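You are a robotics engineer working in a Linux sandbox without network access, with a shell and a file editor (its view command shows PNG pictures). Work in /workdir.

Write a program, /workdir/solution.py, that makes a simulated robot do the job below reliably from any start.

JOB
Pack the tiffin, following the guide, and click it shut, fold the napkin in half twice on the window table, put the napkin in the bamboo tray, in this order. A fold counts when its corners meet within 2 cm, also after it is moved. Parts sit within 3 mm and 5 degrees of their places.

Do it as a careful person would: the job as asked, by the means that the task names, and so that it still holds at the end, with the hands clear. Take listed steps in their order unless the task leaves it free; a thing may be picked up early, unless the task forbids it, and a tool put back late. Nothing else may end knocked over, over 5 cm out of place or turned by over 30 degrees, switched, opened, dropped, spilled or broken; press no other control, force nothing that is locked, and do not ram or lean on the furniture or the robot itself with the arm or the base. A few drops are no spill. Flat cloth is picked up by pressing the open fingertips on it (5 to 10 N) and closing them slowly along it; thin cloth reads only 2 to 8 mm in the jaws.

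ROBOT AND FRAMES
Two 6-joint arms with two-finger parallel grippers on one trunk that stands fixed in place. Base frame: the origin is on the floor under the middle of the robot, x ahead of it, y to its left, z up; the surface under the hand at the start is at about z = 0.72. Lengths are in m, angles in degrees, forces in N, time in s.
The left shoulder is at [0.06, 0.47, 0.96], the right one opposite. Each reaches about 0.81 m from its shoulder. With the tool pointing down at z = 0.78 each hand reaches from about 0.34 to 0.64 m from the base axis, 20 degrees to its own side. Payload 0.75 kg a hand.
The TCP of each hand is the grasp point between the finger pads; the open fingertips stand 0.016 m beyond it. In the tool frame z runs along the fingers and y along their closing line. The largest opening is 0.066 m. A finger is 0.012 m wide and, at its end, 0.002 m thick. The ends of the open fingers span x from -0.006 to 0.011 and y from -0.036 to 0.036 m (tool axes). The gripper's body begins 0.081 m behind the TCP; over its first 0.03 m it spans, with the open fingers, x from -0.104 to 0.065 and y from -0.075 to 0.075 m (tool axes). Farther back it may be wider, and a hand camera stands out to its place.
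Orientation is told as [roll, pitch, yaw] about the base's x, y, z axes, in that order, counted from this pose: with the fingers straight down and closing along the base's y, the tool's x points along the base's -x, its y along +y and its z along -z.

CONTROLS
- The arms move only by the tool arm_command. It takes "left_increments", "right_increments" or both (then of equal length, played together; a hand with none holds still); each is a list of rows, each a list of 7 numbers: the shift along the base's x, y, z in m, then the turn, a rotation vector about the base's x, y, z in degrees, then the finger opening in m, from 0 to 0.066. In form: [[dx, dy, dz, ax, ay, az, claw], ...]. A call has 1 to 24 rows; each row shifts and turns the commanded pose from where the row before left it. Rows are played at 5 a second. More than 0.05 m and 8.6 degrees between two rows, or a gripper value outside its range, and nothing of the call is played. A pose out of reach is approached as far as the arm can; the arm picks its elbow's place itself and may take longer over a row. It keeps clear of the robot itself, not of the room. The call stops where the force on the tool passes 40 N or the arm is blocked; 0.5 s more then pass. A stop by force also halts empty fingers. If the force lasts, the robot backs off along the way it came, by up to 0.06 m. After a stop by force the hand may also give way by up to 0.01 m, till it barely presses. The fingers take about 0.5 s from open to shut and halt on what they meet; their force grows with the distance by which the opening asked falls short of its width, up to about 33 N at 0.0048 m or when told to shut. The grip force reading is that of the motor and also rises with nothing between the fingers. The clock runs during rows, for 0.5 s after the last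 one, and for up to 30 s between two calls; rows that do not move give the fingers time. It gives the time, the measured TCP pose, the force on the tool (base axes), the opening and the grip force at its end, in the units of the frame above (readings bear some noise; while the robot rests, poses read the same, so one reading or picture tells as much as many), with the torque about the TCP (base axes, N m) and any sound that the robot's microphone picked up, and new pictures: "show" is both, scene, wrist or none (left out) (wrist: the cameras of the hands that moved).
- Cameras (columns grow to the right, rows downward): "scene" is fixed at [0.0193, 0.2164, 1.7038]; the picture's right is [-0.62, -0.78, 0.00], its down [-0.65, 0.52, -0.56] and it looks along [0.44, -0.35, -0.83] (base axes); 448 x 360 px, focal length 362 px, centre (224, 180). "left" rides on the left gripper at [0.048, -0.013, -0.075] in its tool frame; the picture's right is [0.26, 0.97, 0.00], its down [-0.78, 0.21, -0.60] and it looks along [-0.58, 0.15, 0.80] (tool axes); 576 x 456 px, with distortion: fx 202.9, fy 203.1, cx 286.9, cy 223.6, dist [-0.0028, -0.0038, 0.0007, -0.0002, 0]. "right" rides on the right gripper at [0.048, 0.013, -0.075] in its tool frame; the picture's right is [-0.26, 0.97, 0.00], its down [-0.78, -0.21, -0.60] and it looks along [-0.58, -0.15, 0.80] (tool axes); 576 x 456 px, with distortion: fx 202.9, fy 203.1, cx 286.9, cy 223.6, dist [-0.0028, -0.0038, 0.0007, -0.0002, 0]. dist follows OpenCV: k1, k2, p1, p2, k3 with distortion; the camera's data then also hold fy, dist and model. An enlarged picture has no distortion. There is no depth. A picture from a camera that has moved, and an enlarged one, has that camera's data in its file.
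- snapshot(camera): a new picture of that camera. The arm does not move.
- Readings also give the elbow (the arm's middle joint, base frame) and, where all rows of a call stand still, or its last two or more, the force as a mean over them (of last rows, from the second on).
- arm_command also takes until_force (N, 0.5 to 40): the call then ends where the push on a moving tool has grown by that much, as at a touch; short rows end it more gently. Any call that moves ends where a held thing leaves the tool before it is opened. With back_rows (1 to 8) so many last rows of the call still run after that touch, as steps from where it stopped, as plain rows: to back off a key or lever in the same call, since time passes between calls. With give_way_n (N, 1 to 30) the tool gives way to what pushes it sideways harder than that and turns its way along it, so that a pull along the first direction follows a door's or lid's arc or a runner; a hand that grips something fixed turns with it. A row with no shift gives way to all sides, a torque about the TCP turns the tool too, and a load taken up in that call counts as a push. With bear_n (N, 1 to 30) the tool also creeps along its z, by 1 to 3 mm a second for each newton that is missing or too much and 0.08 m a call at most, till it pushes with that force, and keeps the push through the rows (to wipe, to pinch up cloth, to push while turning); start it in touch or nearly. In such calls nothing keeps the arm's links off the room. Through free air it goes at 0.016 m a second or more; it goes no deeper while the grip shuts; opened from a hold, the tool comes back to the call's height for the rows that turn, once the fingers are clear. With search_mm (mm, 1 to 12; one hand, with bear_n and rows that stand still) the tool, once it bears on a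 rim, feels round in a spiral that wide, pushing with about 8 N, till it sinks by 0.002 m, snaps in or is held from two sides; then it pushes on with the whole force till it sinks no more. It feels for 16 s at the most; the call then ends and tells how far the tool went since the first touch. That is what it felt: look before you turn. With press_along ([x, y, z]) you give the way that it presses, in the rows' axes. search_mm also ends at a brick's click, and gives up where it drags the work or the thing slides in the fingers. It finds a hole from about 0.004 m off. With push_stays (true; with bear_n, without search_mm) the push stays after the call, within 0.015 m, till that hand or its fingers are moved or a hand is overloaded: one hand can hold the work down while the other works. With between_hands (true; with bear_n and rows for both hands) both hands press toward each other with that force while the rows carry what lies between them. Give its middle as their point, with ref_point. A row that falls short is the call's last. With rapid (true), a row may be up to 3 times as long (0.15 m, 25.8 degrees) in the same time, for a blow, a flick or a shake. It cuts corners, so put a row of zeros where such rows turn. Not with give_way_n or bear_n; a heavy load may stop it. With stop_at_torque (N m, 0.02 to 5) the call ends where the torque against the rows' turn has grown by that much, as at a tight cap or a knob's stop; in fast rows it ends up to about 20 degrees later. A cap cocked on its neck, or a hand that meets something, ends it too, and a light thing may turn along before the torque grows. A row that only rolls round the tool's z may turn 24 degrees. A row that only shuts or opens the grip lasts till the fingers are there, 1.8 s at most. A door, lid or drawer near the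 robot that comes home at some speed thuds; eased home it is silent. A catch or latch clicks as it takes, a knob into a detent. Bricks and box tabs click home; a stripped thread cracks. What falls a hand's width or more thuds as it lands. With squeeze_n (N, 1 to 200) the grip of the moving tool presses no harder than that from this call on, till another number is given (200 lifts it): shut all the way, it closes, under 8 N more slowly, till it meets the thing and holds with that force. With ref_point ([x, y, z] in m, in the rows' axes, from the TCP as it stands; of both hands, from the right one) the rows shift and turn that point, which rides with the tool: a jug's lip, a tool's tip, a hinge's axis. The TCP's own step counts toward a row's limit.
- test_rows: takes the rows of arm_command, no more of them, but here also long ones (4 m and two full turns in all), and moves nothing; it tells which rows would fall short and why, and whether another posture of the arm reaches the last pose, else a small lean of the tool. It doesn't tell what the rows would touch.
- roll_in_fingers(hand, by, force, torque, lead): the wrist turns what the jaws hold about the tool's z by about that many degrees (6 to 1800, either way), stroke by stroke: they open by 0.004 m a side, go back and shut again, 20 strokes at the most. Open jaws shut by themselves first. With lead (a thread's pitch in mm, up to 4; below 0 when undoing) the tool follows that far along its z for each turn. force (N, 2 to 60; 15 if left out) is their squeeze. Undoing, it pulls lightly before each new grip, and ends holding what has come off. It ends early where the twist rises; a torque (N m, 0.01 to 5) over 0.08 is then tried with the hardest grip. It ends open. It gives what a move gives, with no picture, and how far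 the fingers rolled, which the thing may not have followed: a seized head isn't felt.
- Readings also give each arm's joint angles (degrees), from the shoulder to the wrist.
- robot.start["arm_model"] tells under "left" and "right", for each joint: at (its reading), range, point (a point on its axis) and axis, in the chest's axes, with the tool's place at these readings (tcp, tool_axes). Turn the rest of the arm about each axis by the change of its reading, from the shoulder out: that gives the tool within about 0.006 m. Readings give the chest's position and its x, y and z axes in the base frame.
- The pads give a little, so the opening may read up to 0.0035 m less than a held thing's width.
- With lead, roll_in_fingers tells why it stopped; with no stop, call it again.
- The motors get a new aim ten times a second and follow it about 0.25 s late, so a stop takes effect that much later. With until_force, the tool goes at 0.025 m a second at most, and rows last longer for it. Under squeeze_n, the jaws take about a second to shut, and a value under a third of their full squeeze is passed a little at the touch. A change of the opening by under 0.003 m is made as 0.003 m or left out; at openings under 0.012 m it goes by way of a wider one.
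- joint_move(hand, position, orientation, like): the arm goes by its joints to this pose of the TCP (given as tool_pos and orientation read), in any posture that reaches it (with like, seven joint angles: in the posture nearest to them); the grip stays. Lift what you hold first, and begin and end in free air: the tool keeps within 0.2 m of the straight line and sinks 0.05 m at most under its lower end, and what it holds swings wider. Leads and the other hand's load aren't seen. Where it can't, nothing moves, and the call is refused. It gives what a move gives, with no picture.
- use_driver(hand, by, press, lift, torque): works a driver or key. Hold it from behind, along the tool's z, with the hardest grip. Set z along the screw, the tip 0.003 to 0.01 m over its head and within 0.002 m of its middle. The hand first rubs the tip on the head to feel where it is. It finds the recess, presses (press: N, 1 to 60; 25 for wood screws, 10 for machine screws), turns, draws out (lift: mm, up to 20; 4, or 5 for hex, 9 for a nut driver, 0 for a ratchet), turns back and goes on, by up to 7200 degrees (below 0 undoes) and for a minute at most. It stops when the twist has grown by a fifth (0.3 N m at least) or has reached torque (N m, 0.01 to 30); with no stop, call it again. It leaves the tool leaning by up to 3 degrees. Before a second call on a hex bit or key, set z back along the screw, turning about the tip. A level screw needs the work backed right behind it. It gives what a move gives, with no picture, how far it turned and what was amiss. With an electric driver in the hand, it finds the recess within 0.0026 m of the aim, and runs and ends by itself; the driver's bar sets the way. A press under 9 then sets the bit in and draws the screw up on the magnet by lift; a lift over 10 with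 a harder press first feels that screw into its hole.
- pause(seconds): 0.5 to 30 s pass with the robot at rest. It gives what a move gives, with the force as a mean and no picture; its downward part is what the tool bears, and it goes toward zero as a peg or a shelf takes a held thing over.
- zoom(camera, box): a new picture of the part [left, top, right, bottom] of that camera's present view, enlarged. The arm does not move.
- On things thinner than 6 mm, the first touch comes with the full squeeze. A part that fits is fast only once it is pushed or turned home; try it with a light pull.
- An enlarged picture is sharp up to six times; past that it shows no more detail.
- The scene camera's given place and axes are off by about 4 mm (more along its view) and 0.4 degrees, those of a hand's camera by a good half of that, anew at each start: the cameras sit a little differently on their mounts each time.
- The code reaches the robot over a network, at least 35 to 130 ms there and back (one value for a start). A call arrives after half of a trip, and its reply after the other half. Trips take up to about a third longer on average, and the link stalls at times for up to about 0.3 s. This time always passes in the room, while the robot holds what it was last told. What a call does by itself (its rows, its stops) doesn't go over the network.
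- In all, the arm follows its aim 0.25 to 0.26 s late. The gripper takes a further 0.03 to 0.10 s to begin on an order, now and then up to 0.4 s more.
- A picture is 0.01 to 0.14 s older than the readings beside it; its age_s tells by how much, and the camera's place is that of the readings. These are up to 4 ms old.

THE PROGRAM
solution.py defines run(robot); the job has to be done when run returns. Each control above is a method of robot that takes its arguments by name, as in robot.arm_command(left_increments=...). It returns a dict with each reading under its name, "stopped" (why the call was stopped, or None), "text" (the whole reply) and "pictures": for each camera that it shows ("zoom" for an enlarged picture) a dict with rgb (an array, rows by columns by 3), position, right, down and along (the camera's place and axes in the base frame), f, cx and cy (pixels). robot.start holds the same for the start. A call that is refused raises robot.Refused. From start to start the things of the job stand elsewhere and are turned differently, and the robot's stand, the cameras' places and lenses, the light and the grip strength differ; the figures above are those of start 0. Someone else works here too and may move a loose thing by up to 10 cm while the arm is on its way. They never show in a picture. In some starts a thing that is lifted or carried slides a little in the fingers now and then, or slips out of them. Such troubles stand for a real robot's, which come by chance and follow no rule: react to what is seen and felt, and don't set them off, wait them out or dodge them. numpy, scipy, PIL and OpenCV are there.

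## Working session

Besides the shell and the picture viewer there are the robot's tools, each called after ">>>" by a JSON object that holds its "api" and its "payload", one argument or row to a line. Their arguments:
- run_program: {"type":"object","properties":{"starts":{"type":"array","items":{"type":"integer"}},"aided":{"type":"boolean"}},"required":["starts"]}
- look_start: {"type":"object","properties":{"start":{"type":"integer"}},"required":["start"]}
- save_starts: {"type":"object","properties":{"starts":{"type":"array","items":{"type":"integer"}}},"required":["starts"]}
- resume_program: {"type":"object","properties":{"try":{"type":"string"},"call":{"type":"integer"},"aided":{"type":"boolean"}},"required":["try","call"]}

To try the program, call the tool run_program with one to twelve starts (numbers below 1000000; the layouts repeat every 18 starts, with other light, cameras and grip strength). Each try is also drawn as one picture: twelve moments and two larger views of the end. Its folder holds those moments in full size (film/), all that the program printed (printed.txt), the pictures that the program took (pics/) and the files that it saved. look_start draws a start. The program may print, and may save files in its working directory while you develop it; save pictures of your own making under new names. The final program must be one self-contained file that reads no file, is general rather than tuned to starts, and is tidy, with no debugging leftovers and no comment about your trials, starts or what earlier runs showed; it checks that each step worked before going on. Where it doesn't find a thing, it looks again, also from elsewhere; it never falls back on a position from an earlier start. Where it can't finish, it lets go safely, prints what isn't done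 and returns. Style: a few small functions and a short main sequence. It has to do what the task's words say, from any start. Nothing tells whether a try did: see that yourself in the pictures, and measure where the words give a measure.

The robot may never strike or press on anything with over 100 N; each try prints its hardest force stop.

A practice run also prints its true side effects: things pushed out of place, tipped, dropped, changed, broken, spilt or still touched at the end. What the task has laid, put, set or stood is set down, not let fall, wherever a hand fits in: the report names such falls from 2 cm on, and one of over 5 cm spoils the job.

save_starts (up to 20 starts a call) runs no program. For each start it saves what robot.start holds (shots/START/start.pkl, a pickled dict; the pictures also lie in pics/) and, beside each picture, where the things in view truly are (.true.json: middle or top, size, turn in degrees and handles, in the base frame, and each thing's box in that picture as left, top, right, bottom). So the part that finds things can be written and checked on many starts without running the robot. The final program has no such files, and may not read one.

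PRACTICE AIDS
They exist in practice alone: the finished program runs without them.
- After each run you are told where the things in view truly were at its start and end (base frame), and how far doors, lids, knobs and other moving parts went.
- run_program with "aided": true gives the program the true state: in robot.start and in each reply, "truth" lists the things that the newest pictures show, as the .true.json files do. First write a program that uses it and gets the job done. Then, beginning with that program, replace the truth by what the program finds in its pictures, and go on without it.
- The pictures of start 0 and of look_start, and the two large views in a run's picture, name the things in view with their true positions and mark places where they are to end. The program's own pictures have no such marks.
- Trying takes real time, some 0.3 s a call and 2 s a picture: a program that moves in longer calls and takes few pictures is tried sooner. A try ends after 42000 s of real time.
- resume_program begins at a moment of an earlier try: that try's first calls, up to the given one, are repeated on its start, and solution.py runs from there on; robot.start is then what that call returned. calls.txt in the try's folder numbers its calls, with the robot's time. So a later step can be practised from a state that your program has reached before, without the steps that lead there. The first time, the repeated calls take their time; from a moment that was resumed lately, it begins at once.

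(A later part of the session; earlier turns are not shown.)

>>> {"api": "run_program", "payload": {
  "starts": [66,67,68,69,70,71,72,73,74,81],
  "aided": true
}}

```text
start 66: the program ran to its end; ended at 967 s after 721 calls; force stops 0; side effects: none; picture: runs/171_start66/film.png
truly, at the start (base frame, m): yellow rice tin middle [0.53, -0.465, 0.752], turned -90.0 degrees; roti roll middle [0.294, -0.465, 0.739], turned 0.0 degrees; roti roll middle [0.354, -0.465, 0.739], turned 0.0 degrees; roti roll middle [0.414, -0.465, 0.739], turned 0.0 degrees; laddoo sweet middle [0.501, -0.255, 0.747], turned -90.0 degrees; laddoo sweet middle [0.501, -0.33, 0.747], turned -90.0 degrees; laddoo sweet middle [0.558, -0.212, 0.747], turned 65.0 degrees; laddoo sweet middle [0.587, -0.304, 0.747], turned -101.0 degrees; red tiffin tin middle [0.335, -0.602, 0.752], turned -90.0 degrees; green tiffin tin middle [0.42, -0.728, 0.755], turned -90.0 degrees; tiffin lid middle [0.52, -0.615, 0.744], turned -90.0 degrees; napkin middle [0.392, 0.16, 0.72], its own corners [[0.261, 0.299, 0.721], [0.253, 0.039, 0.721], [0.516, 0.027, 0.721], [0.524, 0.287, 0.722]], 100% lying open; tray top [0.367, -0.292, 0.733], turned -90.0 degrees; blue board middle [0.435, -0.49, 0.724], turned -90.0 degrees; bamboo tray middle [0.367, -0.292, 0.739], turned -90.0 degrees
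truly, at the end (base frame, m): yellow rice tin middle [0.535, -0.461, 0.752], turned -91.0 degrees; red tiffin tin middle [0.535, -0.461, 0.792], turned -89.0 degrees; green tiffin tin middle [0.535, -0.461, 0.835], turned -89.0 degrees; tiffin lid middle [0.535, -0.461, 0.871], turned -90.0 degrees; napkin middle [0.372, -0.28, 0.737], its own corners [[0.309, -0.223, 0.735], [0.313, -0.216, 0.734], [0.314, -0.216, 0.734], [0.319, -0.216, 0.736]], 27% lying open; tray top [0.367, -0.292, 0.733], turned -90.0 degrees; bamboo tray middle [0.367, -0.292, 0.739], turned -90.0 degrees; blue board middle [0.435, -0.49, 0.724], turned -90.0 degrees
re [2,1] snap 23 ro ro ro gr [2,0] snap 23 la la la la la li [1,0] snap 23 
TIFFIN t=601 Y[535,-461] re[0,0,40] ro[0,25]y-1 ro[1,-21]y-1 ro[1,2]y-1 gr[0,0,83] la[-18,22] la[21,-17] la[-18,-16] la[21,21] li[0,0,119]
box [401,160] -3 [260,257] hov [[8,3]] l-1r-1 w 1.9 2.7 <l+0,33,n0> <r-1,34,n0> hang [-6,-7] 
  F1 [[-1,-5],[-1,1]]
box [132,260] table 301 0.0 14 slid [-9,4] face 1.9 [15,16] back [[-4,-5],[-1,3]] end 5 w1.9 far [448,155] -50 d98 far [448,156] -49 d78 far [448,157] -49 d49 moved [6,-1] b19 set [[-19,2,15],[-16,-5,19]] up [[-7,9,0],[-2,-1,1]] 
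  F2 [[-7,9,0],[-2,-1,1]] MAX 12
box [377,148] 132 [127,135] table 301 0.5 13 slid [-1,7] face 2.7 M15 before M16 passed 2.7 M14 tray [-1,-4] 0.96 laid M13 TRAY [[-7,4,1],[0,-5,2]] MAX 12 [5,12,-2] 0.27 t=956
in tray [132,130] [-7,-13]

start 67: the program ran to its end; ended at 1026 s after 820 calls; force stops 0; side effects: none; picture: runs/171_start67/film.png
truly, at the start (base frame, m): yellow rice tin middle [0.53, -0.465, 0.752], turned -90.0 degrees; roti roll middle [0.294, -0.465, 0.739], turned 0.0 degrees; roti roll middle [0.354, -0.465, 0.739], turned 0.0 degrees; roti roll middle [0.398, -0.461, 0.739], turned -180.0 degrees; laddoo sweet middle [0.501, -0.33, 0.747], turned -90.0 degrees; laddoo sweet middle [0.569, -0.255, 0.747], turned -90.0 degrees; laddoo sweet middle [0.566, -0.317, 0.747], turned 123.0 degrees; red tiffin tin middle [0.335, -0.602, 0.752], turned -90.0 degrees; green tiffin tin middle [0.42, -0.728, 0.755], turned -90.0 degrees; tiffin lid middle [0.52, -0.615, 0.744], turned -90.0 degrees; napkin middle [0.478, 0.127, 0.72], its own corners [[0.337, 0.256, 0.721], [0.347, -0.004, 0.721], [0.609, 0.002, 0.721], [0.6, 0.262, 0.722]], 100% lying open; window table top [0.605, -0.45, 0.72], turned -90.0 degrees; tray top [0.367, -0.292, 0.733], turned -90.0 degrees; bamboo tray middle [0.367, -0.292, 0.739], turned -90.0 degrees; blue board middle [0.435, -0.49, 0.724], turned -90.0 degrees
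truly, at the end (base frame, m): yellow rice tin middle [0.531, -0.464, 0.752], turned -90.0 degrees; red tiffin tin middle [0.531, -0.464, 0.792], turned -89.0 degrees; green tiffin tin middle [0.531, -0.464, 0.835], turned -88.0 degrees; tiffin lid middle [0.531, -0.464, 0.871], turned -86.0 degrees; napkin middle [0.37, -0.284, 0.737], its own corners [[0.314, -0.222, 0.737], [0.314, -0.219, 0.734], [0.315, -0.218, 0.734], [0.313, -0.217, 0.736]], 26% lying open; tray top [0.367, -0.292, 0.733], turned -90.0 degrees; bamboo tray middle [0.367, -0.292, 0.739], turned -90.0 degrees; blue board middle [0.435, -0.49, 0.724], turned -90.0 degrees
re [2,0] snap 16 ro ro ro gr [0,0] snap 23 la la la la la li   !! t=532.3 ['stopped in row 4 (right hand): the held thing left the tool; the commanded pose is now the measured one']
lid: stopped in row 4 (right hand): the held thing left the tool; the commanded pose is now the measured one; trying again
li [0,-1] snap 23 
TIFFIN t=629 Y[531,-464] re[0,0,40] ro[0,25]y0 ro[1,-20]y0 ro[1,2]y0 gr[0,0,83] la[18,-19] la[18,19] la[-19,20] li[0,0,119]
box [474,124] 1 [260,259] box [392,79] 2 [256,260] l-4r+1 l+2 w 1.6 1.6 <l-1,33,n0> <r+0,33,n0> hang [-3,-6] 
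  F1 [[1,-1],[-2,2]]
box [132,260] table 296 0.0 7 slid [-7,5] face 2.0 [16,16] back [[-1,-2],[0,2]] end 13 w2.4 far [455,166] -51 d89 far [459,168] -52 d81 far [460,168] -52 d48 moved [1,-6] b17 set [[-18,9,18],[-17,6,20]] up [[-1,7,1],[2,5,1]] 
  F2 [[-1,7,1],[2,5,1]] MAX 9
box [378,175] 125 [129,136] table 297 0.0 6 slid [-3,-1] face 2.8 M12 before M13 passed 2.8 M9 tray [-1,-5] 0.98 laid M14 TRAY [[-4,0,3],[1,2,2]] MAX 5 [3,8,-2] 0.26 t=1014
in tray [131,130] [-4,-8]

start 68: the program ran to its end; ended at 967 s after 721 calls; force stops 0; side effects: none; picture: runs/171_start68/film.png
truly, at the start (base frame, m): yellow rice tin middle [0.58, -0.415, 0.752], turned -90.0 degrees; roti roll middle [0.344, -0.415, 0.739], turned 0.0 degrees; roti roll middle [0.401, -0.389, 0.739], turned -39.0 degrees; roti roll middle [0.464, -0.415, 0.739], turned 0.0 degrees; laddoo sweet middle [0.551, -0.205, 0.747], turned -90.0 degrees; laddoo sweet middle [0.551, -0.28, 0.747], turned -90.0 degrees; laddoo sweet middle [0.622, -0.187, 0.747], turned -172.0 degrees; laddoo sweet middle [0.607, -0.252, 0.747], turned 122.0 degrees; red tiffin tin middle [0.385, -0.552, 0.752], turned -90.0 degrees; green tiffin tin middle [0.47, -0.678, 0.755], turned -90.0 degrees; tiffin lid middle [0.57, -0.565, 0.744], turned -90.0 degrees; napkin middle [0.516, 0.141, 0.72], its own corners [[0.357, 0.246, 0.721], [0.407, -0.009, 0.721], [0.666, 0.039, 0.721], [0.615, 0.294, 0.722]], 100% lying open; window table top [0.655, -0.4, 0.72], turned -90.0 degrees; tray top [0.417, -0.242, 0.733], turned -90.0 degrees; blue board middle [0.485, -0.44, 0.724], turned -90.0 degrees; bamboo tray middle [0.417, -0.242, 0.739], turned -90.0 degrees
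truly, at the end (base frame, m): yellow rice tin middle [0.583, -0.415, 0.752], turned -91.0 degrees; red tiffin tin middle [0.583, -0.415, 0.792], turned -89.0 degrees; green tiffin tin middle [0.583, -0.415, 0.835], turned -88.0 degrees; tiffin lid middle [0.583, -0.415, 0.871], turned -89.0 degrees; napkin middle [0.42, -0.238, 0.737], its own corners [[0.355, -0.186, 0.736], [0.35, -0.189, 0.734], [0.348, -0.186, 0.734], [0.359, -0.18, 0.736]], 27% lying open; tray top [0.417, -0.242, 0.733], turned -90.0 degrees; bamboo tray middle [0.417, -0.242, 0.739], turned -90.0 degrees; blue board middle [0.485, -0.44, 0.724], turned -90.0 degrees
re [0,1] snap 23 ro ro ro gr [-1,1] snap 23 la la la la li [0,0] snap 23 
TIFFIN t=571 Y[583,-415] re[0,0,40] ro[-1,24]y-1 ro[0,-22]y-1 ro[-1,1]y-1 gr[0,0,83] la[-20,19] la[19,-18] la[-19,-18] la[19,19] li[0,0,119]
box [521,139] 10 [271,257] box [423,82] 10 [259,258] l+0r-3 w 2.5 1.5 <l-2,36,n0> <r+1,31,n0> hang [-3,-4] 
  F1 [[2,-3],[2,2]]
box [135,270] table 352 1.0 6 slid [-11,2] face 1.9 [15,14] back [[0,-2],[2,1]] end -2 w1.9 far [450,147] -54 d98 far [450,147] -54 d78 far [450,147] -54 d47 moved [5,-5] b17 set [[-18,2,19],[-17,-2,20]] up [[2,-4,1],[3,-6,1]] 
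  F2 [[2,-4,1],[3,-6,1]] MAX 8
box [371,154] 125 [130,134] table 352 1.0 6 slid [8,0] face 2.8 M7 before M9 passed 2.8 M9 tray [-3,-5] 0.93 laid M22 TRAY [[1,-6,2],[7,-10,2]] MAX 13 [3,4,-2] 0.27 t=955
in tray [131,131] [-5,-4]

start 69: the program ran to its end; ended at 936 s after 740 calls; force stops 1, the hardest at 46 N; side effects: none; picture: runs/171_start69/film.png
truly, at the start (base frame, m): yellow rice tin middle [0.58, -0.415, 0.752], turned -90.0 degrees; roti roll middle [0.344, -0.415, 0.739], turned 0.0 degrees; roti roll middle [0.404, -0.443, 0.739], turned 84.0 degrees; roti roll middle [0.464, -0.415, 0.739], turned 0.0 degrees; laddoo sweet middle [0.631, -0.101, 0.737], turned -37.0 degrees; laddoo sweet middle [0.551, -0.28, 0.747], turned -90.0 degrees; laddoo sweet middle [0.547, -0.199, 0.747], turned -94.0 degrees; laddoo sweet middle [0.606, -0.213, 0.747], turned -109.0 degrees; red tiffin tin middle [0.385, -0.552, 0.752], turned -90.0 degrees; green tiffin tin middle [0.47, -0.678, 0.755], turned -90.0 degrees; tiffin lid middle [0.57, -0.565, 0.744], turned -90.0 degrees; napkin middle [0.506, 0.154, 0.72], its own corners [[0.379, 0.296, 0.721], [0.364, 0.037, 0.721], [0.626, 0.018, 0.721], [0.641, 0.277, 0.722]], 100% lying open; tray top [0.41, -0.215, 0.733], turned 88.0 degrees; blue board middle [0.485, -0.44, 0.724], turned -90.0 degrees; bamboo tray middle [0.41, -0.215, 0.739], turned 88.0 degrees
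truly, at the end (base frame, m): yellow rice tin middle [0.581, -0.415, 0.752], turned -91.0 degrees; red tiffin tin middle [0.581, -0.415, 0.792], turned -95.0 degrees; green tiffin tin middle [0.581, -0.415, 0.835], turned -87.0 degrees; tiffin lid middle [0.581, -0.415, 0.871], turned -90.0 degrees; napkin middle [0.362, 0.307, 0.725], its own corners [[0.416, 0.376, 0.716], [0.414, 0.363, 0.718], [0.415, 0.37, 0.717], [0.423, 0.371, 0.718]], 27% lying open; tray top [0.407, -0.227, 0.733], turned 91.0 degrees; bamboo tray middle [0.407, -0.227, 0.739], turned 91.0 degrees; blue board middle [0.485, -0.44, 0.724], turned -90.0 degrees
re [-2,1] snap 16 ro ro ro gr [0,0] snap 23 la la la la li [0,0] snap 16 
TIFFIN t=572 Y[581,-415] re[0,0,40] ro[-2,25]y0 ro[0,-25]y-1 ro[-3,2]y0 gr[0,0,83] la[-20,-22]t113 la[19,-22] la[-22,19] la[19,20] li[0,0,119]
box [504,153] -4 [260,257] box [424,79] -4 [256,259] l-2r-1 w 2.4 2.0 <l-0,34,n0> <r-1,32,n0> hang [-3,-7] 
  F1 [[0,-1],[-2,7]]
box [133,261] table 348 0.5 18 slid [-12,3] face 2.0 [18,19] back [[-1,0],[0,7]] end 1 w2.2 far [481,165] -49 d101 far [482,166] -51 d79 far [480,165] -51 d48 moved [3,-1] b15 set [[-16,6,17],[-14,3,21]] up [[3,7,2],[8,5,2]] 
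  F2 [[3,7,2],[8,5,2]] MAX 12
box [405,159] 135 [123,141] table 348 0.5 15 slid [4,-2] face 30.7 M14   !! t=901.9 ['stopped in row 3 (left hand): the force on the tool passed its limit at 46 N (the readings are from after the ']
napkin: stopped in row 3 (left hand): the force on the tool passed its limit at 46 N (the readings are from after the stop); the commanded pose is now the measured one; trying again
  !! t=903.8 ['stopped in row 1 (left hand): the force on the tool changed by as much as was asked; the commanded pose now li']
box [358,306] 183 [126,140] table 348 0.5 3 table 348 1.0 3 TROUBLE the table's edge is not to be found

start 70: the program ran to its end; ended at 894 s after 714 calls; force stops 0; side effects: none; picture: runs/171_start70/film.png
truly, at the start (base frame, m): yellow rice tin middle [0.526, -0.457, 0.752], turned -180.0 degrees; roti roll middle [0.296, -0.444, 0.739], turned 0.0 degrees; roti roll middle [0.356, -0.445, 0.739], turned 0.0 degrees; roti roll middle [0.41, -0.428, 0.739], turned 27.0 degrees; laddoo sweet middle [0.54, -0.228, 0.747], turned -100.0 degrees; laddoo sweet middle [0.504, -0.311, 0.747], turned -90.0 degrees; laddoo sweet middle [0.596, -0.217, 0.747], turned 10.0 degrees; laddoo sweet middle [0.562, -0.353, 0.747], turned -152.0 degrees; red tiffin tin middle [0.336, -0.582, 0.752], turned -90.0 degrees; green tiffin tin middle [0.42, -0.708, 0.755], turned -90.0 degrees; tiffin lid middle [0.52, -0.596, 0.744], turned -90.0 degrees; napkin middle [0.43, 0.123, 0.72], its own corners [[0.311, 0.272, 0.721], [0.281, 0.014, 0.721], [0.542, -0.019, 0.721], [0.572, 0.239, 0.722]], 100% lying open; window table top [0.605, -0.45, 0.72], turned -90.0 degrees; tray top [0.37, -0.272, 0.733], turned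 -90.0 degrees; blue board middle [0.436, -0.47, 0.724], turned -90.0 degrees; bamboo tray middle [0.37, -0.272, 0.739], turned -90.0 degrees
truly, at the end (base frame, m): yellow rice tin middle [0.53, -0.456, 0.752], turned -179.0 degrees; red tiffin tin middle [0.53, -0.456, 0.792], turned -88.0 degrees; green tiffin tin middle [0.53, -0.456, 0.835], turned -88.0 degrees; tiffin lid middle [0.53, -0.456, 0.871], turned -94.0 degrees; napkin middle [0.374, -0.264, 0.737], its own corners [[0.309, -0.214, 0.734], [0.33, -0.197, 0.734], [0.315, -0.195, 0.734], [0.311, -0.2, 0.735]], 29% lying open; window table top [0.605, -0.45, 0.72], turned -90.0 degrees; tray top [0.37, -0.272, 0.733], turned -90.0 degrees; bamboo tray middle [0.37, -0.272, 0.739], turned -90.0 degrees; blue board middle [0.437, -0.47, 0.724], turned -90.0 degrees
re [0,0] snap 16 ro ro ro gr [0,0] snap 23 la la la la li [1,1] snap 23 
TIFFIN t=534 Y[530,-456] re[0,0,40] ro[2,26]y0 ro[1,-21]y-1 ro[1,2]y-1 gr[0,0,83] la[22,20] la[20,-17] la[-22,-17] la[-18,22] li[0,0,119]
box [437,124] -7 [263,258] l-0r-1 w 1.7 2.4 <l+0,33,n0> <r-2,33,n0> hang [8,-7] 
  F1 [[-4,-1],[-6,19]]
box [130,262] table 300 1.0 11 slid [-13,7] face 1.9 [10,15] back [[-4,3],[0,20]] end -6 w1.9 far [455,142] -56 d105 far [455,141] -56 d79 far [455,141] -56 d48 moved [3,-8] b15 set [[-24,9,17],[-22,14,22]] up [[-10,7,15],[-2,13,1]] 
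  F2 [[-10,7,15],[-2,13,1]] MAX 24
box [374,148] 122 [131,141] table 300 1.0 10 slid [4,-6] slid [4,5] face 2.6 M23 before M24 passed 2.9 M24 tray [1,-5] 0.93 laid M22 TRAY [[-18,13,0],[-4,11,1]] MAX 27 [4,8,-2] 0.29 t=883
in tray [139,132] [-4,-9]

start 71: the program ran to its end; ended at 1081 s after 883 calls; force stops 0; side effects: none; picture: runs/171_start71/film.png
truly, at the start (base frame, m): yellow rice tin middle [0.53, -0.465, 0.752], turned -90.0 degrees; roti roll middle [0.294, -0.465, 0.739], turned 0.0 degrees; roti roll middle [0.354, -0.465, 0.739], turned 0.0 degrees; roti roll middle [0.414, -0.465, 0.739], turned 0.0 degrees; laddoo sweet middle [0.501, -0.255, 0.747], turned -90.0 degrees; laddoo sweet middle [0.497, -0.363, 0.747], turned 170.0 degrees; laddoo sweet middle [0.578, -0.21, 0.747], turned 98.0 degrees; laddoo sweet middle [0.572, -0.277, 0.747], turned 101.0 degrees; red tiffin tin middle [0.335, -0.602, 0.752], turned -90.0 degrees; green tiffin tin middle [0.42, -0.728, 0.755], turned -90.0 degrees; tiffin lid middle [0.52, -0.615, 0.744], turned -90.0 degrees; napkin middle [0.355, 0.082, 0.72], its own corners [[0.226, 0.223, 0.721], [0.214, -0.037, 0.721], [0.477, -0.052, 0.721], [0.488, 0.207, 0.722]], 100% lying open; window table top [0.605, -0.45, 0.72], turned -90.0 degrees; tray top [0.367, -0.292, 0.733], turned -90.0 degrees; blue board middle [0.435, -0.49, 0.724], turned -90.0 degrees; bamboo tray middle [0.367, -0.292, 0.739], turned -90.0 degrees
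truly, at the end (base frame, m): yellow rice tin middle [0.536, -0.464, 0.752], turned -91.0 degrees; red tiffin tin middle [0.536, -0.464, 0.792], turned -78.0 degrees; green tiffin tin middle [0.536, -0.464, 0.835], turned -87.0 degrees; tiffin lid middle [0.536, -0.464, 0.871], turned -94.0 degrees; napkin middle [0.373, -0.28, 0.738], its own corners [[0.305, -0.227, 0.735], [0.318, -0.215, 0.734], [0.316, -0.218, 0.735], [0.312, -0.219, 0.736]], 26% lying open; window table top [0.605, -0.45, 0.72], turned -90.0 degrees; tray top [0.368, -0.292, 0.733], turned -90.0 degrees; bamboo tray middle [0.368, -0.292, 0.739], turned -90.0 degrees; blue board middle [0.435, -0.49, 0.724], turned -90.0 degrees; tiffin guide middle [0.738, -0.357, 0.853], turned -94.0 degrees
re [5,2] re [-147,-108] re [2,1] snap 16 ro ro ro gr [0,1] snap 23 la la la la la li [0,0] snap 23 
TIFFIN t=729 Y[536,-464] re[0,0,40] ro[0,25]y0 ro[-1,-24]y0 ro[-1,1]y0 gr[0,0,83] la[-20,20] la[17,-19] la[-20,-20] la[17,21] li[0,0,119]
box [363,83] -3 [255,256] l-6r-0 l+1 w 1.8 1.8 <l-1,31,n0> <r-1,33,n0> hang [-2,-10] 
  F1 [[0,-4],[-4,1]]
box [132,260] table 298 0.5 10 slid [-5,7] face 2.2 [14,16] back [[-3,-3],[-2,2]] end 14 w1.8 far [455,163] -54 d86 far [456,163] -55 d79 far [455,163] -55 d48 moved [1,-6] b19 set [[-16,12,19],[-16,7,20]] up [[-5,14,1],[0,7,1]] 
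  F2 [[-5,14,1],[0,7,1]] MAX 16
box [383,168] 116 [130,139] table 298 1.0 8 slid [-7,8] face 3.2 M17 before M16 passed 2.5 M15 tray [0,-6] 0.90 laid M16 TRAY [[-10,12,1],[-2,5,2]] MAX 18 [5,12,-1] 0.26 t=1070
in tray [131,130] [-7,-12]

start 72: the program ran to its end; ended at 887 s after 711 calls; force stops 0; side effects: none; picture: runs/171_start72/film.png
truly, at the start (base frame, m): yellow rice tin middle [0.53, -0.465, 0.752], turned -90.0 degrees; roti roll middle [0.294, -0.465, 0.739], turned 0.0 degrees; roti roll middle [0.437, -0.562, 0.739], turned -176.0 degrees; roti roll middle [0.414, -0.465, 0.739], turned 0.0 degrees; laddoo sweet middle [0.501, -0.255, 0.747], turned -90.0 degrees; laddoo sweet middle [0.496, -0.31, 0.747], turned 172.0 degrees; laddoo sweet middle [0.563, -0.206, 0.747], turned -82.0 degrees; laddoo sweet middle [0.587, -0.339, 0.747], turned 156.0 degrees; red tiffin tin middle [0.335, -0.602, 0.752], turned -90.0 degrees; green tiffin tin middle [0.42, -0.728, 0.755], turned -90.0 degrees; tiffin lid middle [0.52, -0.615, 0.744], turned -90.0 degrees; napkin middle [0.421, 0.065, 0.72], its own corners [[0.334, 0.235, 0.721], [0.253, -0.012, 0.721], [0.502, -0.097, 0.721], [0.582, 0.15, 0.722]], 100% lying open; tray top [0.367, -0.292, 0.733], turned -90.0 degrees; bamboo tray middle [0.367, -0.292, 0.739], turned -90.0 degrees; blue board middle [0.435, -0.49, 0.724], turned -90.0 degrees
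truly, at the end (base frame, m): yellow rice tin middle [0.534, -0.463, 0.752], turned -91.0 degrees; red tiffin tin middle [0.534, -0.463, 0.792], turned -87.0 degrees; green tiffin tin middle [0.534, -0.463, 0.835], turned -89.0 degrees; tiffin lid middle [0.534, -0.463, 0.871], turned -90.0 degrees; napkin middle [0.369, -0.291, 0.737], its own corners [[0.309, -0.232, 0.735], [0.312, -0.225, 0.734], [0.313, -0.224, 0.734], [0.314, -0.229, 0.736]], 27% lying open; tray top [0.367, -0.292, 0.733], turned -90.0 degrees; bamboo tray middle [0.367, -0.292, 0.739], turned -90.0 degrees; blue board middle [0.435, -0.49, 0.724], turned -90.0 degrees
re [1,2] snap 23 ro ro ro gr [1,1] snap 23 la la la la li [0,-1] snap 16 
TIFFIN t=517 Y[534,-463] re[0,0,40] ro[0,24]y1 ro[-1,1]y0 ro[-3,-22]y0 gr[0,0,83] la[-20,21] la[21,-19] la[-20,-19] la[20,20] li[0,0,119]
box [428,63] -18 [263,259] l-3r+1 l+0 w 2.0 2.0 <l+1,33,n0> <r-1,33,n0> hang [-2,-8] 
  F1 [[0,-2],[-2,4]]
box [134,261] table 298 0.0 18 slid [-6,4] face 2.0 [16,16] back [[-1,-2],[0,4]] end 2 w3.4 end 8 w8.1 far [465,164] -53 d97 far [465,145] -62 d97 far [466,144] -62 d49 moved [3,-8] b13 set [[-24,5,21],[-23,3,21]] up [[-5,3,1],[-3,1,1]] 
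  F2 [[-5,3,1],[-3,1,1]] MAX 7
box [389,158] 112 [133,133] table 298 0.0 16 slid [2,-1] face 2.8 M10 before M12 passed 2.8 M12 tray [-1,-5] 0.91 laid M9 TRAY [[-8,3,1],[-4,-2,2]] MAX 9 [2,1,-2] 0.27 t=876
in tray [129,133] [-4,-2]

start 73: the program ran to its end; ended at 979 s after 764 calls; force stops 0; side effects: none; picture: runs/171_start73/film.png
truly, at the start (base frame, m): yellow rice tin middle [0.578, -0.411, 0.752], turned -90.0 degrees; roti roll middle [0.342, -0.412, 0.739], turned 0.0 degrees; roti roll middle [0.402, -0.412, 0.739], turned 0.0 degrees; roti roll middle [0.455, -0.423, 0.739], turned 15.0 degrees; laddoo sweet middle [0.549, -0.202, 0.747], turned -90.0 degrees; laddoo sweet middle [0.549, -0.277, 0.747], turned -90.0 degrees; laddoo sweet middle [0.625, -0.17, 0.747], turned -158.0 degrees; laddoo sweet middle [0.641, -0.254, 0.747], turned -134.0 degrees; red tiffin tin middle [0.383, -0.549, 0.752], turned -90.0 degrees; green tiffin tin middle [0.469, -0.675, 0.755], turned -90.0 degrees; tiffin lid middle [0.568, -0.562, 0.744], turned -90.0 degrees; napkin middle [0.452, 0.172, 0.72], its own corners [[0.339, 0.326, 0.721], [0.299, 0.069, 0.721], [0.558, 0.025, 0.721], [0.598, 0.282, 0.722]], 100% lying open; tray top [0.415, -0.239, 0.733], turned -90.0 degrees; bamboo tray middle [0.415, -0.239, 0.739], turned -90.0 degrees; blue board middle [0.483, -0.437, 0.724], turned -90.0 degrees
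truly, at the end (base frame, m): yellow rice tin middle [0.579, -0.407, 0.752], turned -89.0 degrees; red tiffin tin middle [0.579, -0.407, 0.792], turned -90.0 degrees; green tiffin tin middle [0.579, -0.407, 0.835], turned -87.0 degrees; tiffin lid middle [0.579, -0.407, 0.871], turned -90.0 degrees; napkin middle [0.417, -0.229, 0.737], its own corners [[0.355, -0.17, 0.736], [0.349, -0.173, 0.734], [0.351, -0.172, 0.734], [0.363, -0.167, 0.736]], 27% lying open; tray top [0.415, -0.239, 0.733], turned -90.0 degrees; bamboo tray middle [0.415, -0.239, 0.739], turned -90.0 degrees; blue board middle [0.483, -0.437, 0.724], turned -90.0 degrees
re [1,0] snap 16 ro ro ro gr [0,-1] snap 23 la la la la la li [0,-1] snap 16 
TIFFIN t=605 Y[579,-407] re[0,0,40] ro[-1,23]y1 ro[1,-22]y0 ro[-1,0]y0 gr[0,0,83] la[-20,20] la[21,-19] la[-21,-20] la[19,20] li[0,0,119]
box [452,170] -9 [260,255] l-3r-0 l+3 w 2.7 1.9 <l+1,32,n0> <r-1,33,n1> hang [-2,-8] 
  F1 [[-3,-5],[-5,2]]
box [132,265] table 349 0.5 9 slid [-5,5] face 2.1 [12,16] back [[-7,-4],[-3,3]] end 0 w2.3 far [450,153] -53 d99 far [451,153] -54 d81 far [450,153] -54 d46 moved [2,-2] b17 set [[-18,0,18],[-15,-7,20]] up [[7,-5,1],[7,-10,1]] 
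  F2 [[7,-5,1],[7,-10,1]] MAX 13
box [368,157] 127 [130,132] table 349 1.0 8 slid [1,0] face 2.7 M11 before M11 passed 3.2 M12 tray [0,-4] 0.98 laid M21 TRAY [[2,-5,2],[5,-13,2]] MAX 15 [2,10,-2] 0.27 t=968
in tray [132,131] [-5,-11]

start 74: the program ran to its end; ended at 1174 s after 967 calls; force stops 0; side effects: none; picture: runs/171_start74/film.png
truly, at the start (base frame, m): yellow rice tin middle [0.575, -0.418, 0.752], turned -91.0 degrees; roti roll middle [0.344, -0.376, 0.739], turned 93.0 degrees; roti roll middle [0.358, -0.438, 0.739], turned -47.0 degrees; roti roll middle [0.462, -0.429, 0.739], turned -76.0 degrees; laddoo sweet middle [0.642, -0.199, 0.747], turned -9.0 degrees; laddoo sweet middle [0.55, -0.282, 0.747], turned -91.0 degrees; laddoo sweet middle [0.647, -0.094, 0.736], turned -139.0 degrees; laddoo sweet middle [0.645, -0.27, 0.747], turned 7.0 degrees; red tiffin tin middle [0.377, -0.55, 0.752], turned -91.0 degrees; green tiffin tin middle [0.459, -0.678, 0.755], turned -91.0 degrees; tiffin lid middle [0.561, -0.568, 0.744], turned -91.0 degrees; napkin middle [0.445, 0.134, 0.72], its own corners [[0.276, 0.224, 0.721], [0.351, -0.025, 0.721], [0.604, 0.047, 0.721], [0.529, 0.296, 0.722]], 100% lying open; tray top [0.417, -0.241, 0.733], turned -91.0 degrees; blue board middle [0.48, -0.441, 0.724], turned -91.0 degrees; bamboo tray middle [0.417, -0.241, 0.739], turned -91.0 degrees
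truly, at the end (base frame, m): yellow rice tin middle [0.577, -0.417, 0.752], turned -90.0 degrees; red tiffin tin middle [0.577, -0.417, 0.792], turned -90.0 degrees; green tiffin tin middle [0.577, -0.417, 0.835], turned -85.0 degrees; tiffin lid middle [0.577, -0.417, 0.871], turned -91.0 degrees; napkin middle [0.417, -0.238, 0.737], its own corners [[0.362, -0.174, 0.738], [0.361, -0.174, 0.734], [0.362, -0.173, 0.734], [0.362, -0.171, 0.736]], 27% lying open; tray top [0.417, -0.241, 0.733], turned -91.0 degrees; bamboo tray middle [0.417, -0.241, 0.739], turned -91.0 degrees; blue board middle [0.48, -0.441, 0.724], turned -91.0 degrees
re [0,0] snap 16 ro ro ro gr [0,-1] snap 23 <laddoo 0.02 moved 10> la la la la la la   !! t=522.4 ['heard: thud', 'stopped in row 10 (right hand): the held thing left the tool; the commanded pose is now the measured one']
laddoo: stopped in row 10 (right hand): the held thing left the tool; the commanded pose is now the measured one; trying again
la la la li [0,0] snap 16 
TIFFIN t=782 Y[577,-417] re[0,0,40] ro[-1,23]y1 ro[-2,-25]y1 ro[1,-2]y1 gr[0,0,83] la[21,18] la[20,-19] la[-20,-20]t113 la[-17,20] li[0,0,119]
box [447,134] 16 [257,259] box [431,79] 13 [260,261] hov [[8,0]] l-0r+2 w 2.1 1.8 <l-0,34,n0> <r-1,32,n0> hang [-2,-5] 
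  F1 [[0,-2],[-1,4]]
box [134,270] table 350 1.0 8 slid [-11,4] face 2.1 [16,17] back [[-1,-2],[2,5]] end -4 w3.9 end 4 w6.9 far [467,162] -50 d97 far [472,151] -57 d91 far [471,151] -57 d47 moved [3,-4] b13 set [[-19,3,21],[-17,0,23]] up [[1,2,1],[4,1,1]] 
  F2 [[1,2,1],[4,1,1]] MAX 6
box [393,159] 123 [131,134] table 350 1.0 8 slid [-9,-1] face 3.0 M8 before M7 passed 2.7 M8 tray [1,-3] 0.96 laid M23 TRAY [[0,-1,4],[3,0,2]] MAX 4 [0,3,-2] 0.27 t=1163
in tray [130,130] [-2,-3]

start 81: the program ran to its end; ended at 1056 s after 877 calls; force stops 0; side effects: none; picture: runs/171_start81/film.png
truly, at the start (base frame, m): yellow rice tin middle [0.588, -0.419, 0.752], turned 166.0 degrees; roti roll middle [0.339, -0.383, 0.739], turned 4.0 degrees; roti roll middle [0.419, -0.394, 0.739], turned -11.0 degrees; roti roll middle [0.465, -0.408, 0.739], turned 0.0 degrees; laddoo sweet middle [0.704, -0.141, 0.736], turned 84.0 degrees; laddoo sweet middle [0.553, -0.274, 0.747], turned -90.0 degrees; laddoo sweet middle [0.622, -0.199, 0.747], turned -90.0 degrees; laddoo sweet middle [0.64, -0.269, 0.747], turned -55.0 degrees; red tiffin tin middle [0.385, -0.545, 0.752], turned -90.0 degrees; green tiffin tin middle [0.469, -0.671, 0.755], turned -90.0 degrees; tiffin lid middle [0.57, -0.559, 0.744], turned -90.0 degrees; napkin middle [0.445, 0.154, 0.72], its own corners [[0.348, 0.318, 0.721], [0.282, 0.067, 0.721], [0.536, -0.003, 0.721], [0.601, 0.248, 0.722]], 100% lying open; tray top [0.419, -0.235, 0.733], turned -90.0 degrees; bamboo tray middle [0.419, -0.235, 0.739], turned -90.0 degrees; blue board middle [0.486, -0.433, 0.724], turned -90.0 degrees
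truly, at the end (base frame, m): yellow rice tin middle [0.59, -0.414, 0.752], turned 166.0 degrees; red tiffin tin middle [0.59, -0.414, 0.792], turned -91.0 degrees; green tiffin tin middle [0.59, -0.414, 0.835], turned -89.0 degrees; tiffin lid middle [0.59, -0.414, 0.871], turned -91.0 degrees; napkin middle [0.425, -0.23, 0.737], its own corners [[0.368, -0.169, 0.736], [0.366, -0.162, 0.734], [0.368, -0.164, 0.735], [0.38, -0.163, 0.736]], 27% lying open; tray top [0.419, -0.235, 0.733], turned -90.0 degrees; bamboo tray middle [0.419, -0.235, 0.739], turned -90.0 degrees; blue board middle [0.486, -0.433, 0.724], turned -90.0 degrees
re [1,0] snap 16 ro ro ro <green tin 0.96 moved 76> gr [0,0] snap 23 la la <laddoo 0.98 moved 14> la la la la la li [1,0] snap 23 
TIFFIN t=700 Y[590,-414] re[0,0,40] ro[1,24]y-1 ro[-1,-26]y0 ro[0,-1]y0 gr[0,0,83] la[-20,-20]t157 la[21,-20] la[20,19] la[-16,17] li[0,0,119]
box [450,157] -15 [260,259] l+3r+3 l-2 w 1.8 1.7 <l+1,34,n0> <r-1,34,n0> hang [-2,-10] 
  F1 [[-1,-8],[-4,3]]
box [133,269] table 352 0.5 8 slid [-8,6] face 2.0 [14,16] back [[-5,-7],[-3,4]] end -4 w2.1 far [455,150] -52 d94 far [455,150] -51 d79 far [455,151] -51 d48 moved [4,-5] b17 set [[-21,2,17],[-19,-8,19]] up [[1,-1,0],[2,-12,1]] 
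  F2 [[1,-1,0],[2,-12,1]] MAX 13
box [373,152] 127 [130,135] table 352 0.5 7 slid [-2,2] face 2.7 M14 before M13 passed 3.1 M13 tray [2,-2] 0.96 laid M14 TRAY [[-6,-1,2],[0,-13,2]] MAX 14 [6,5,-2] 0.27 t=1046
in tray [132,130] [-9,-5]
```

```bash
cd /workdir; cat > an59.py <<'E'
import pickle,sys,cv2,numpy as np
rows=[]
for r in sys.argv[1:]:
    L=pickle.load(open('runs/%s/state.pkl'%r,'rb'))['log']; T=[e['tag'] for e in L]; k=T.index('face')
    for i,e in list(enumerate(L))[k-10:k-4]:
        c=[o for o in e['truth'] if o['name']=='napkin']; print(r,i,e['side'],(np.array(c[0]['own_corners'])*1e3).round().astype(int).tolist() if c else '')
    rows.append(np.hstack([cv2.resize(e['pic']['rgb'][0:380,60:516],(288,240)) for e in L[k-9:k-4]]))
cv2.imwrite('a.png',np.vstack(rows)[...,::-1])
E
python3 an59.py 171_start70 163_start58 171_start72; grep -n "def report" -A8 t_tif.py
```

```text
171_start70 5 right [[314, 273, 721], [283, 14, 721], [542, -19, 721], [571, 239, 722]]
171_start70 6 left [[329, 271, 721], [301, 11, 721], [527, -17, 721], [556, 241, 722]]
171_start70 7 right [[329, 271, 721], [301, 11, 721], [527, -17, 721], [556, 241, 722]]
171_start70 8 left [[514, 179, 742], [602, -64, 762], [602, -60, 754], [517, 180, 749]]
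171_start70 9 left [[430, 147, 722], [498, -105, 721], [514, -93, 721], [428, 151, 723]]
171_start70 10 left [[430, 147, 722], [498, -105, 721], [514, -93, 721], [428, 151, 723]]
163_start58 18 right [[216, 247, 721], [238, -13, 721], [498, 5, 721], [477, 264, 722]]
163_start58 19 left [[261, 261, 721], [248, 3, 721], [483, 6, 721], [458, 264, 722]]
163_start58 20 right [[261, 261, 721], [248, 3, 721], [483, 6, 721], [458, 264, 722]]
163_start58 21 left [[498, 184, 752], [596, -54, 744], [603, -55, 745], [525, 185, 752]]
163_start58 22 left [[404, 158, 723], [509, -77, 721], [516, -84, 721], [425, 158, 721]]
163_start58 23 left [[404, 158, 723], [509, -77, 721], [516, -84, 721], [425, 158, 721]]
171_start72 6 left [[342, 236, 721], [255, -9, 721], [501, -98, 721], [585, 147, 722]]
171_start72 7 left [[356, 233, 721], [268, -13, 721], [484, -94, 721], [570, 151, 722]]
171_start72 8 right [[356, 233, 721], [268, -13, 721], [484, -94, 721], [570, 151, 722]]
171_start72 9 left [[511, 188, 744], [590, -59, 742], [593, -53, 744], [521, 189, 752]]
171_start72 10 left [[433, 156, 722], [512, -92, 721], [515, -89, 721], [431, 155, 723]]
171_start72 11 left [[433, 156, 722], [512, -92, 721], [515, -89, 721], [431, 155, 723]]
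3:def report(d,kinds=('red tin','roti','green tin','laddoo','lid')):
4-    y=np.array(d.true('yellow tin')[0]['centre']); Rm=turn(D(d.true('blue board')[0]['yaw']+90)*UP); out=[]
5-    for k in kinds:
6-        for o in d.true(k):
7-            e=(np.array(o['centre'])-y)@Rm
8-            if np.hypot(*e[:2])<.05: out.append('%s%s'%(k[:2],mm(e[:2] if k in('roti','laddoo') else e))+('y%d'%np.degrees(wrap(D(o['yaw']+90)-d.board[2],np.pi)) if k=='roti' else '')+('t%d'%o['tilt'] if o['tilt'] else ''))
9-    return ('Y%s '%mm(y[:2])+' '.join(out)).replace(', ',',')
10-def tif_hooks(d,verbose=False):
11-    R=d.R; p=lambda *a:print(*[str(k).replace(', ',',') for k in a],end=' ')
```

View /workdir/a.png

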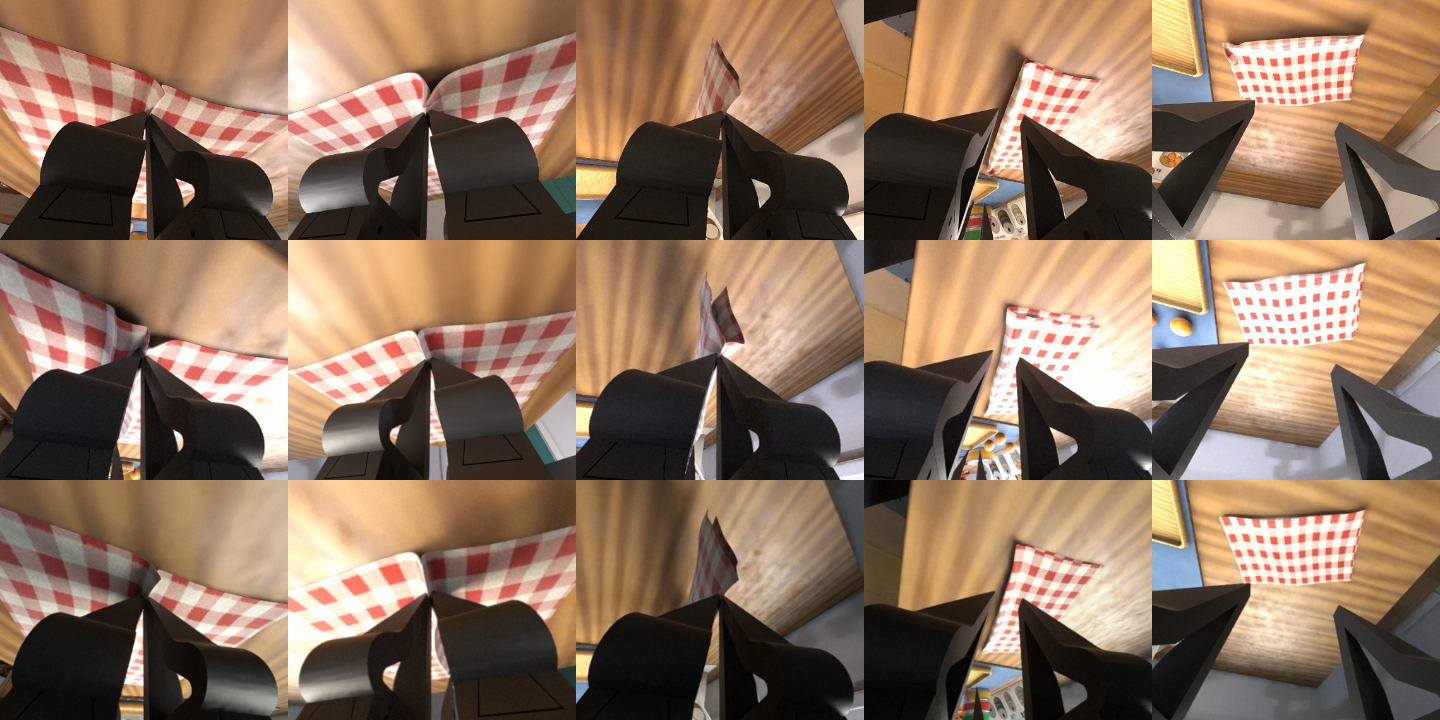

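```bash
cd /workdir && ls f1 | wc -l; cat > an60.py <<'E'
from off import *
import glob
out=[]
src=[(f,[0,1]) for f in sorted(glob.glob('f1/*.pkl'))]
for f in sorted(glob.glob('runs/16[23]_*/state.pkl')+glob.glob('runs/171_*/state.pkl')):
    L=pickle.load(open(f,'rb'))['log']; k=[i for i,e in enumerate(L) if e['width']<.005 and e['tag']==''][:2]; src.append((f,k))
for f,ks in src:
    d=load(f,1,slice(ks[0],ks[1]+1))
    for v in d.views:
        a,b=np.meshgrid(np.arange(.05,-.0001,-.0005),np.arange(-.02,.0201,.0005),indexing='ij')
        tip=v.from_tool(TIP); x=unit(at(v.from_tool(TIP+[1,0,0])-tip,0)); y=np.cross(x,UP)
        out.append((f.replace('runs/','').replace('f1/','').replace('start','').split('/')[0].replace('.pkl',''),sample(v.rgb,v.project(at(tip,TABLE_Z)+a[...,None]*x+b[...,None]*y))))
pickle.dump(out,open('ridges.pkl','wb'))
ims=[]
for n,im in out:
    im=np.uint8(np.clip(im*200/np.percentile(im,90),0,255)).copy(); cv2.putText(im,n,(0,9),0,.33,(0,0,255),1); ims.append(im)
print(len(ims)); ims+=[ims[0]*0]*18
cv2.imwrite('a.png',np.vstack([np.hstack(ims[18*i:18*i+18]) for i in range((len(ims)-1)//18)])[...,::-1])
E
python3 an60.py
```

```text
37
134
```

View /workdir/a.png

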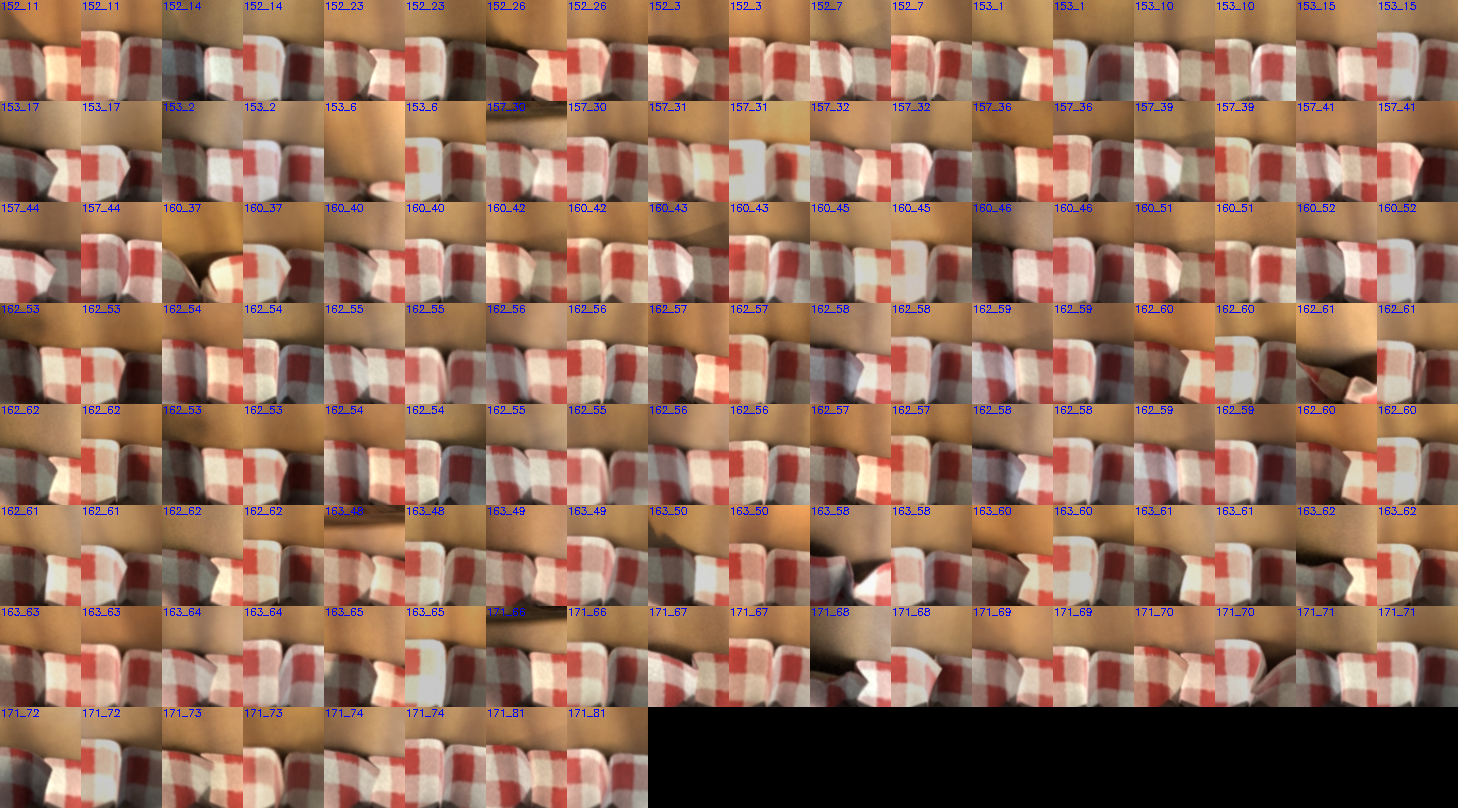

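```bash
cd /workdir; grep -h "F1" -B1 runs/153_start6/printed.txt | cut -c1-200; grep -n "laddoo" src/60_tiffin* | cut -c1-170
```

```text
box [434,80] -10 [257,258] hov [[1,20]] l-4r-1 l+5 l+2 w 2.0 2.0 <l+2,33> <r+0,33> hang [0,-8] 
  F1 [[-1,-5],[-3,4]]
13:    "laddoo": Grip(0, -0.002, (0.054, 0.043), (0.028, 0.040), 8, 0.26, (0.01, 0.0005, 0.002, 0.01, 0.01, 0.01)),
211:        rot = hand_pose(bearing(goal - shoulder)) if hold.thing.kind == "laddoo" else rot
347:    """Lay a roti or a laddoo at its place in a tin."""
370:    """Follow the guide: the red tin, three rotis, the green tin, four laddoos, the lid."""
373:    for tin, base, kind, slots in ((red, yellow, "roti", ROTI_SLOTS), (green, red, "laddoo", LADDOO_SLOTS)):
```

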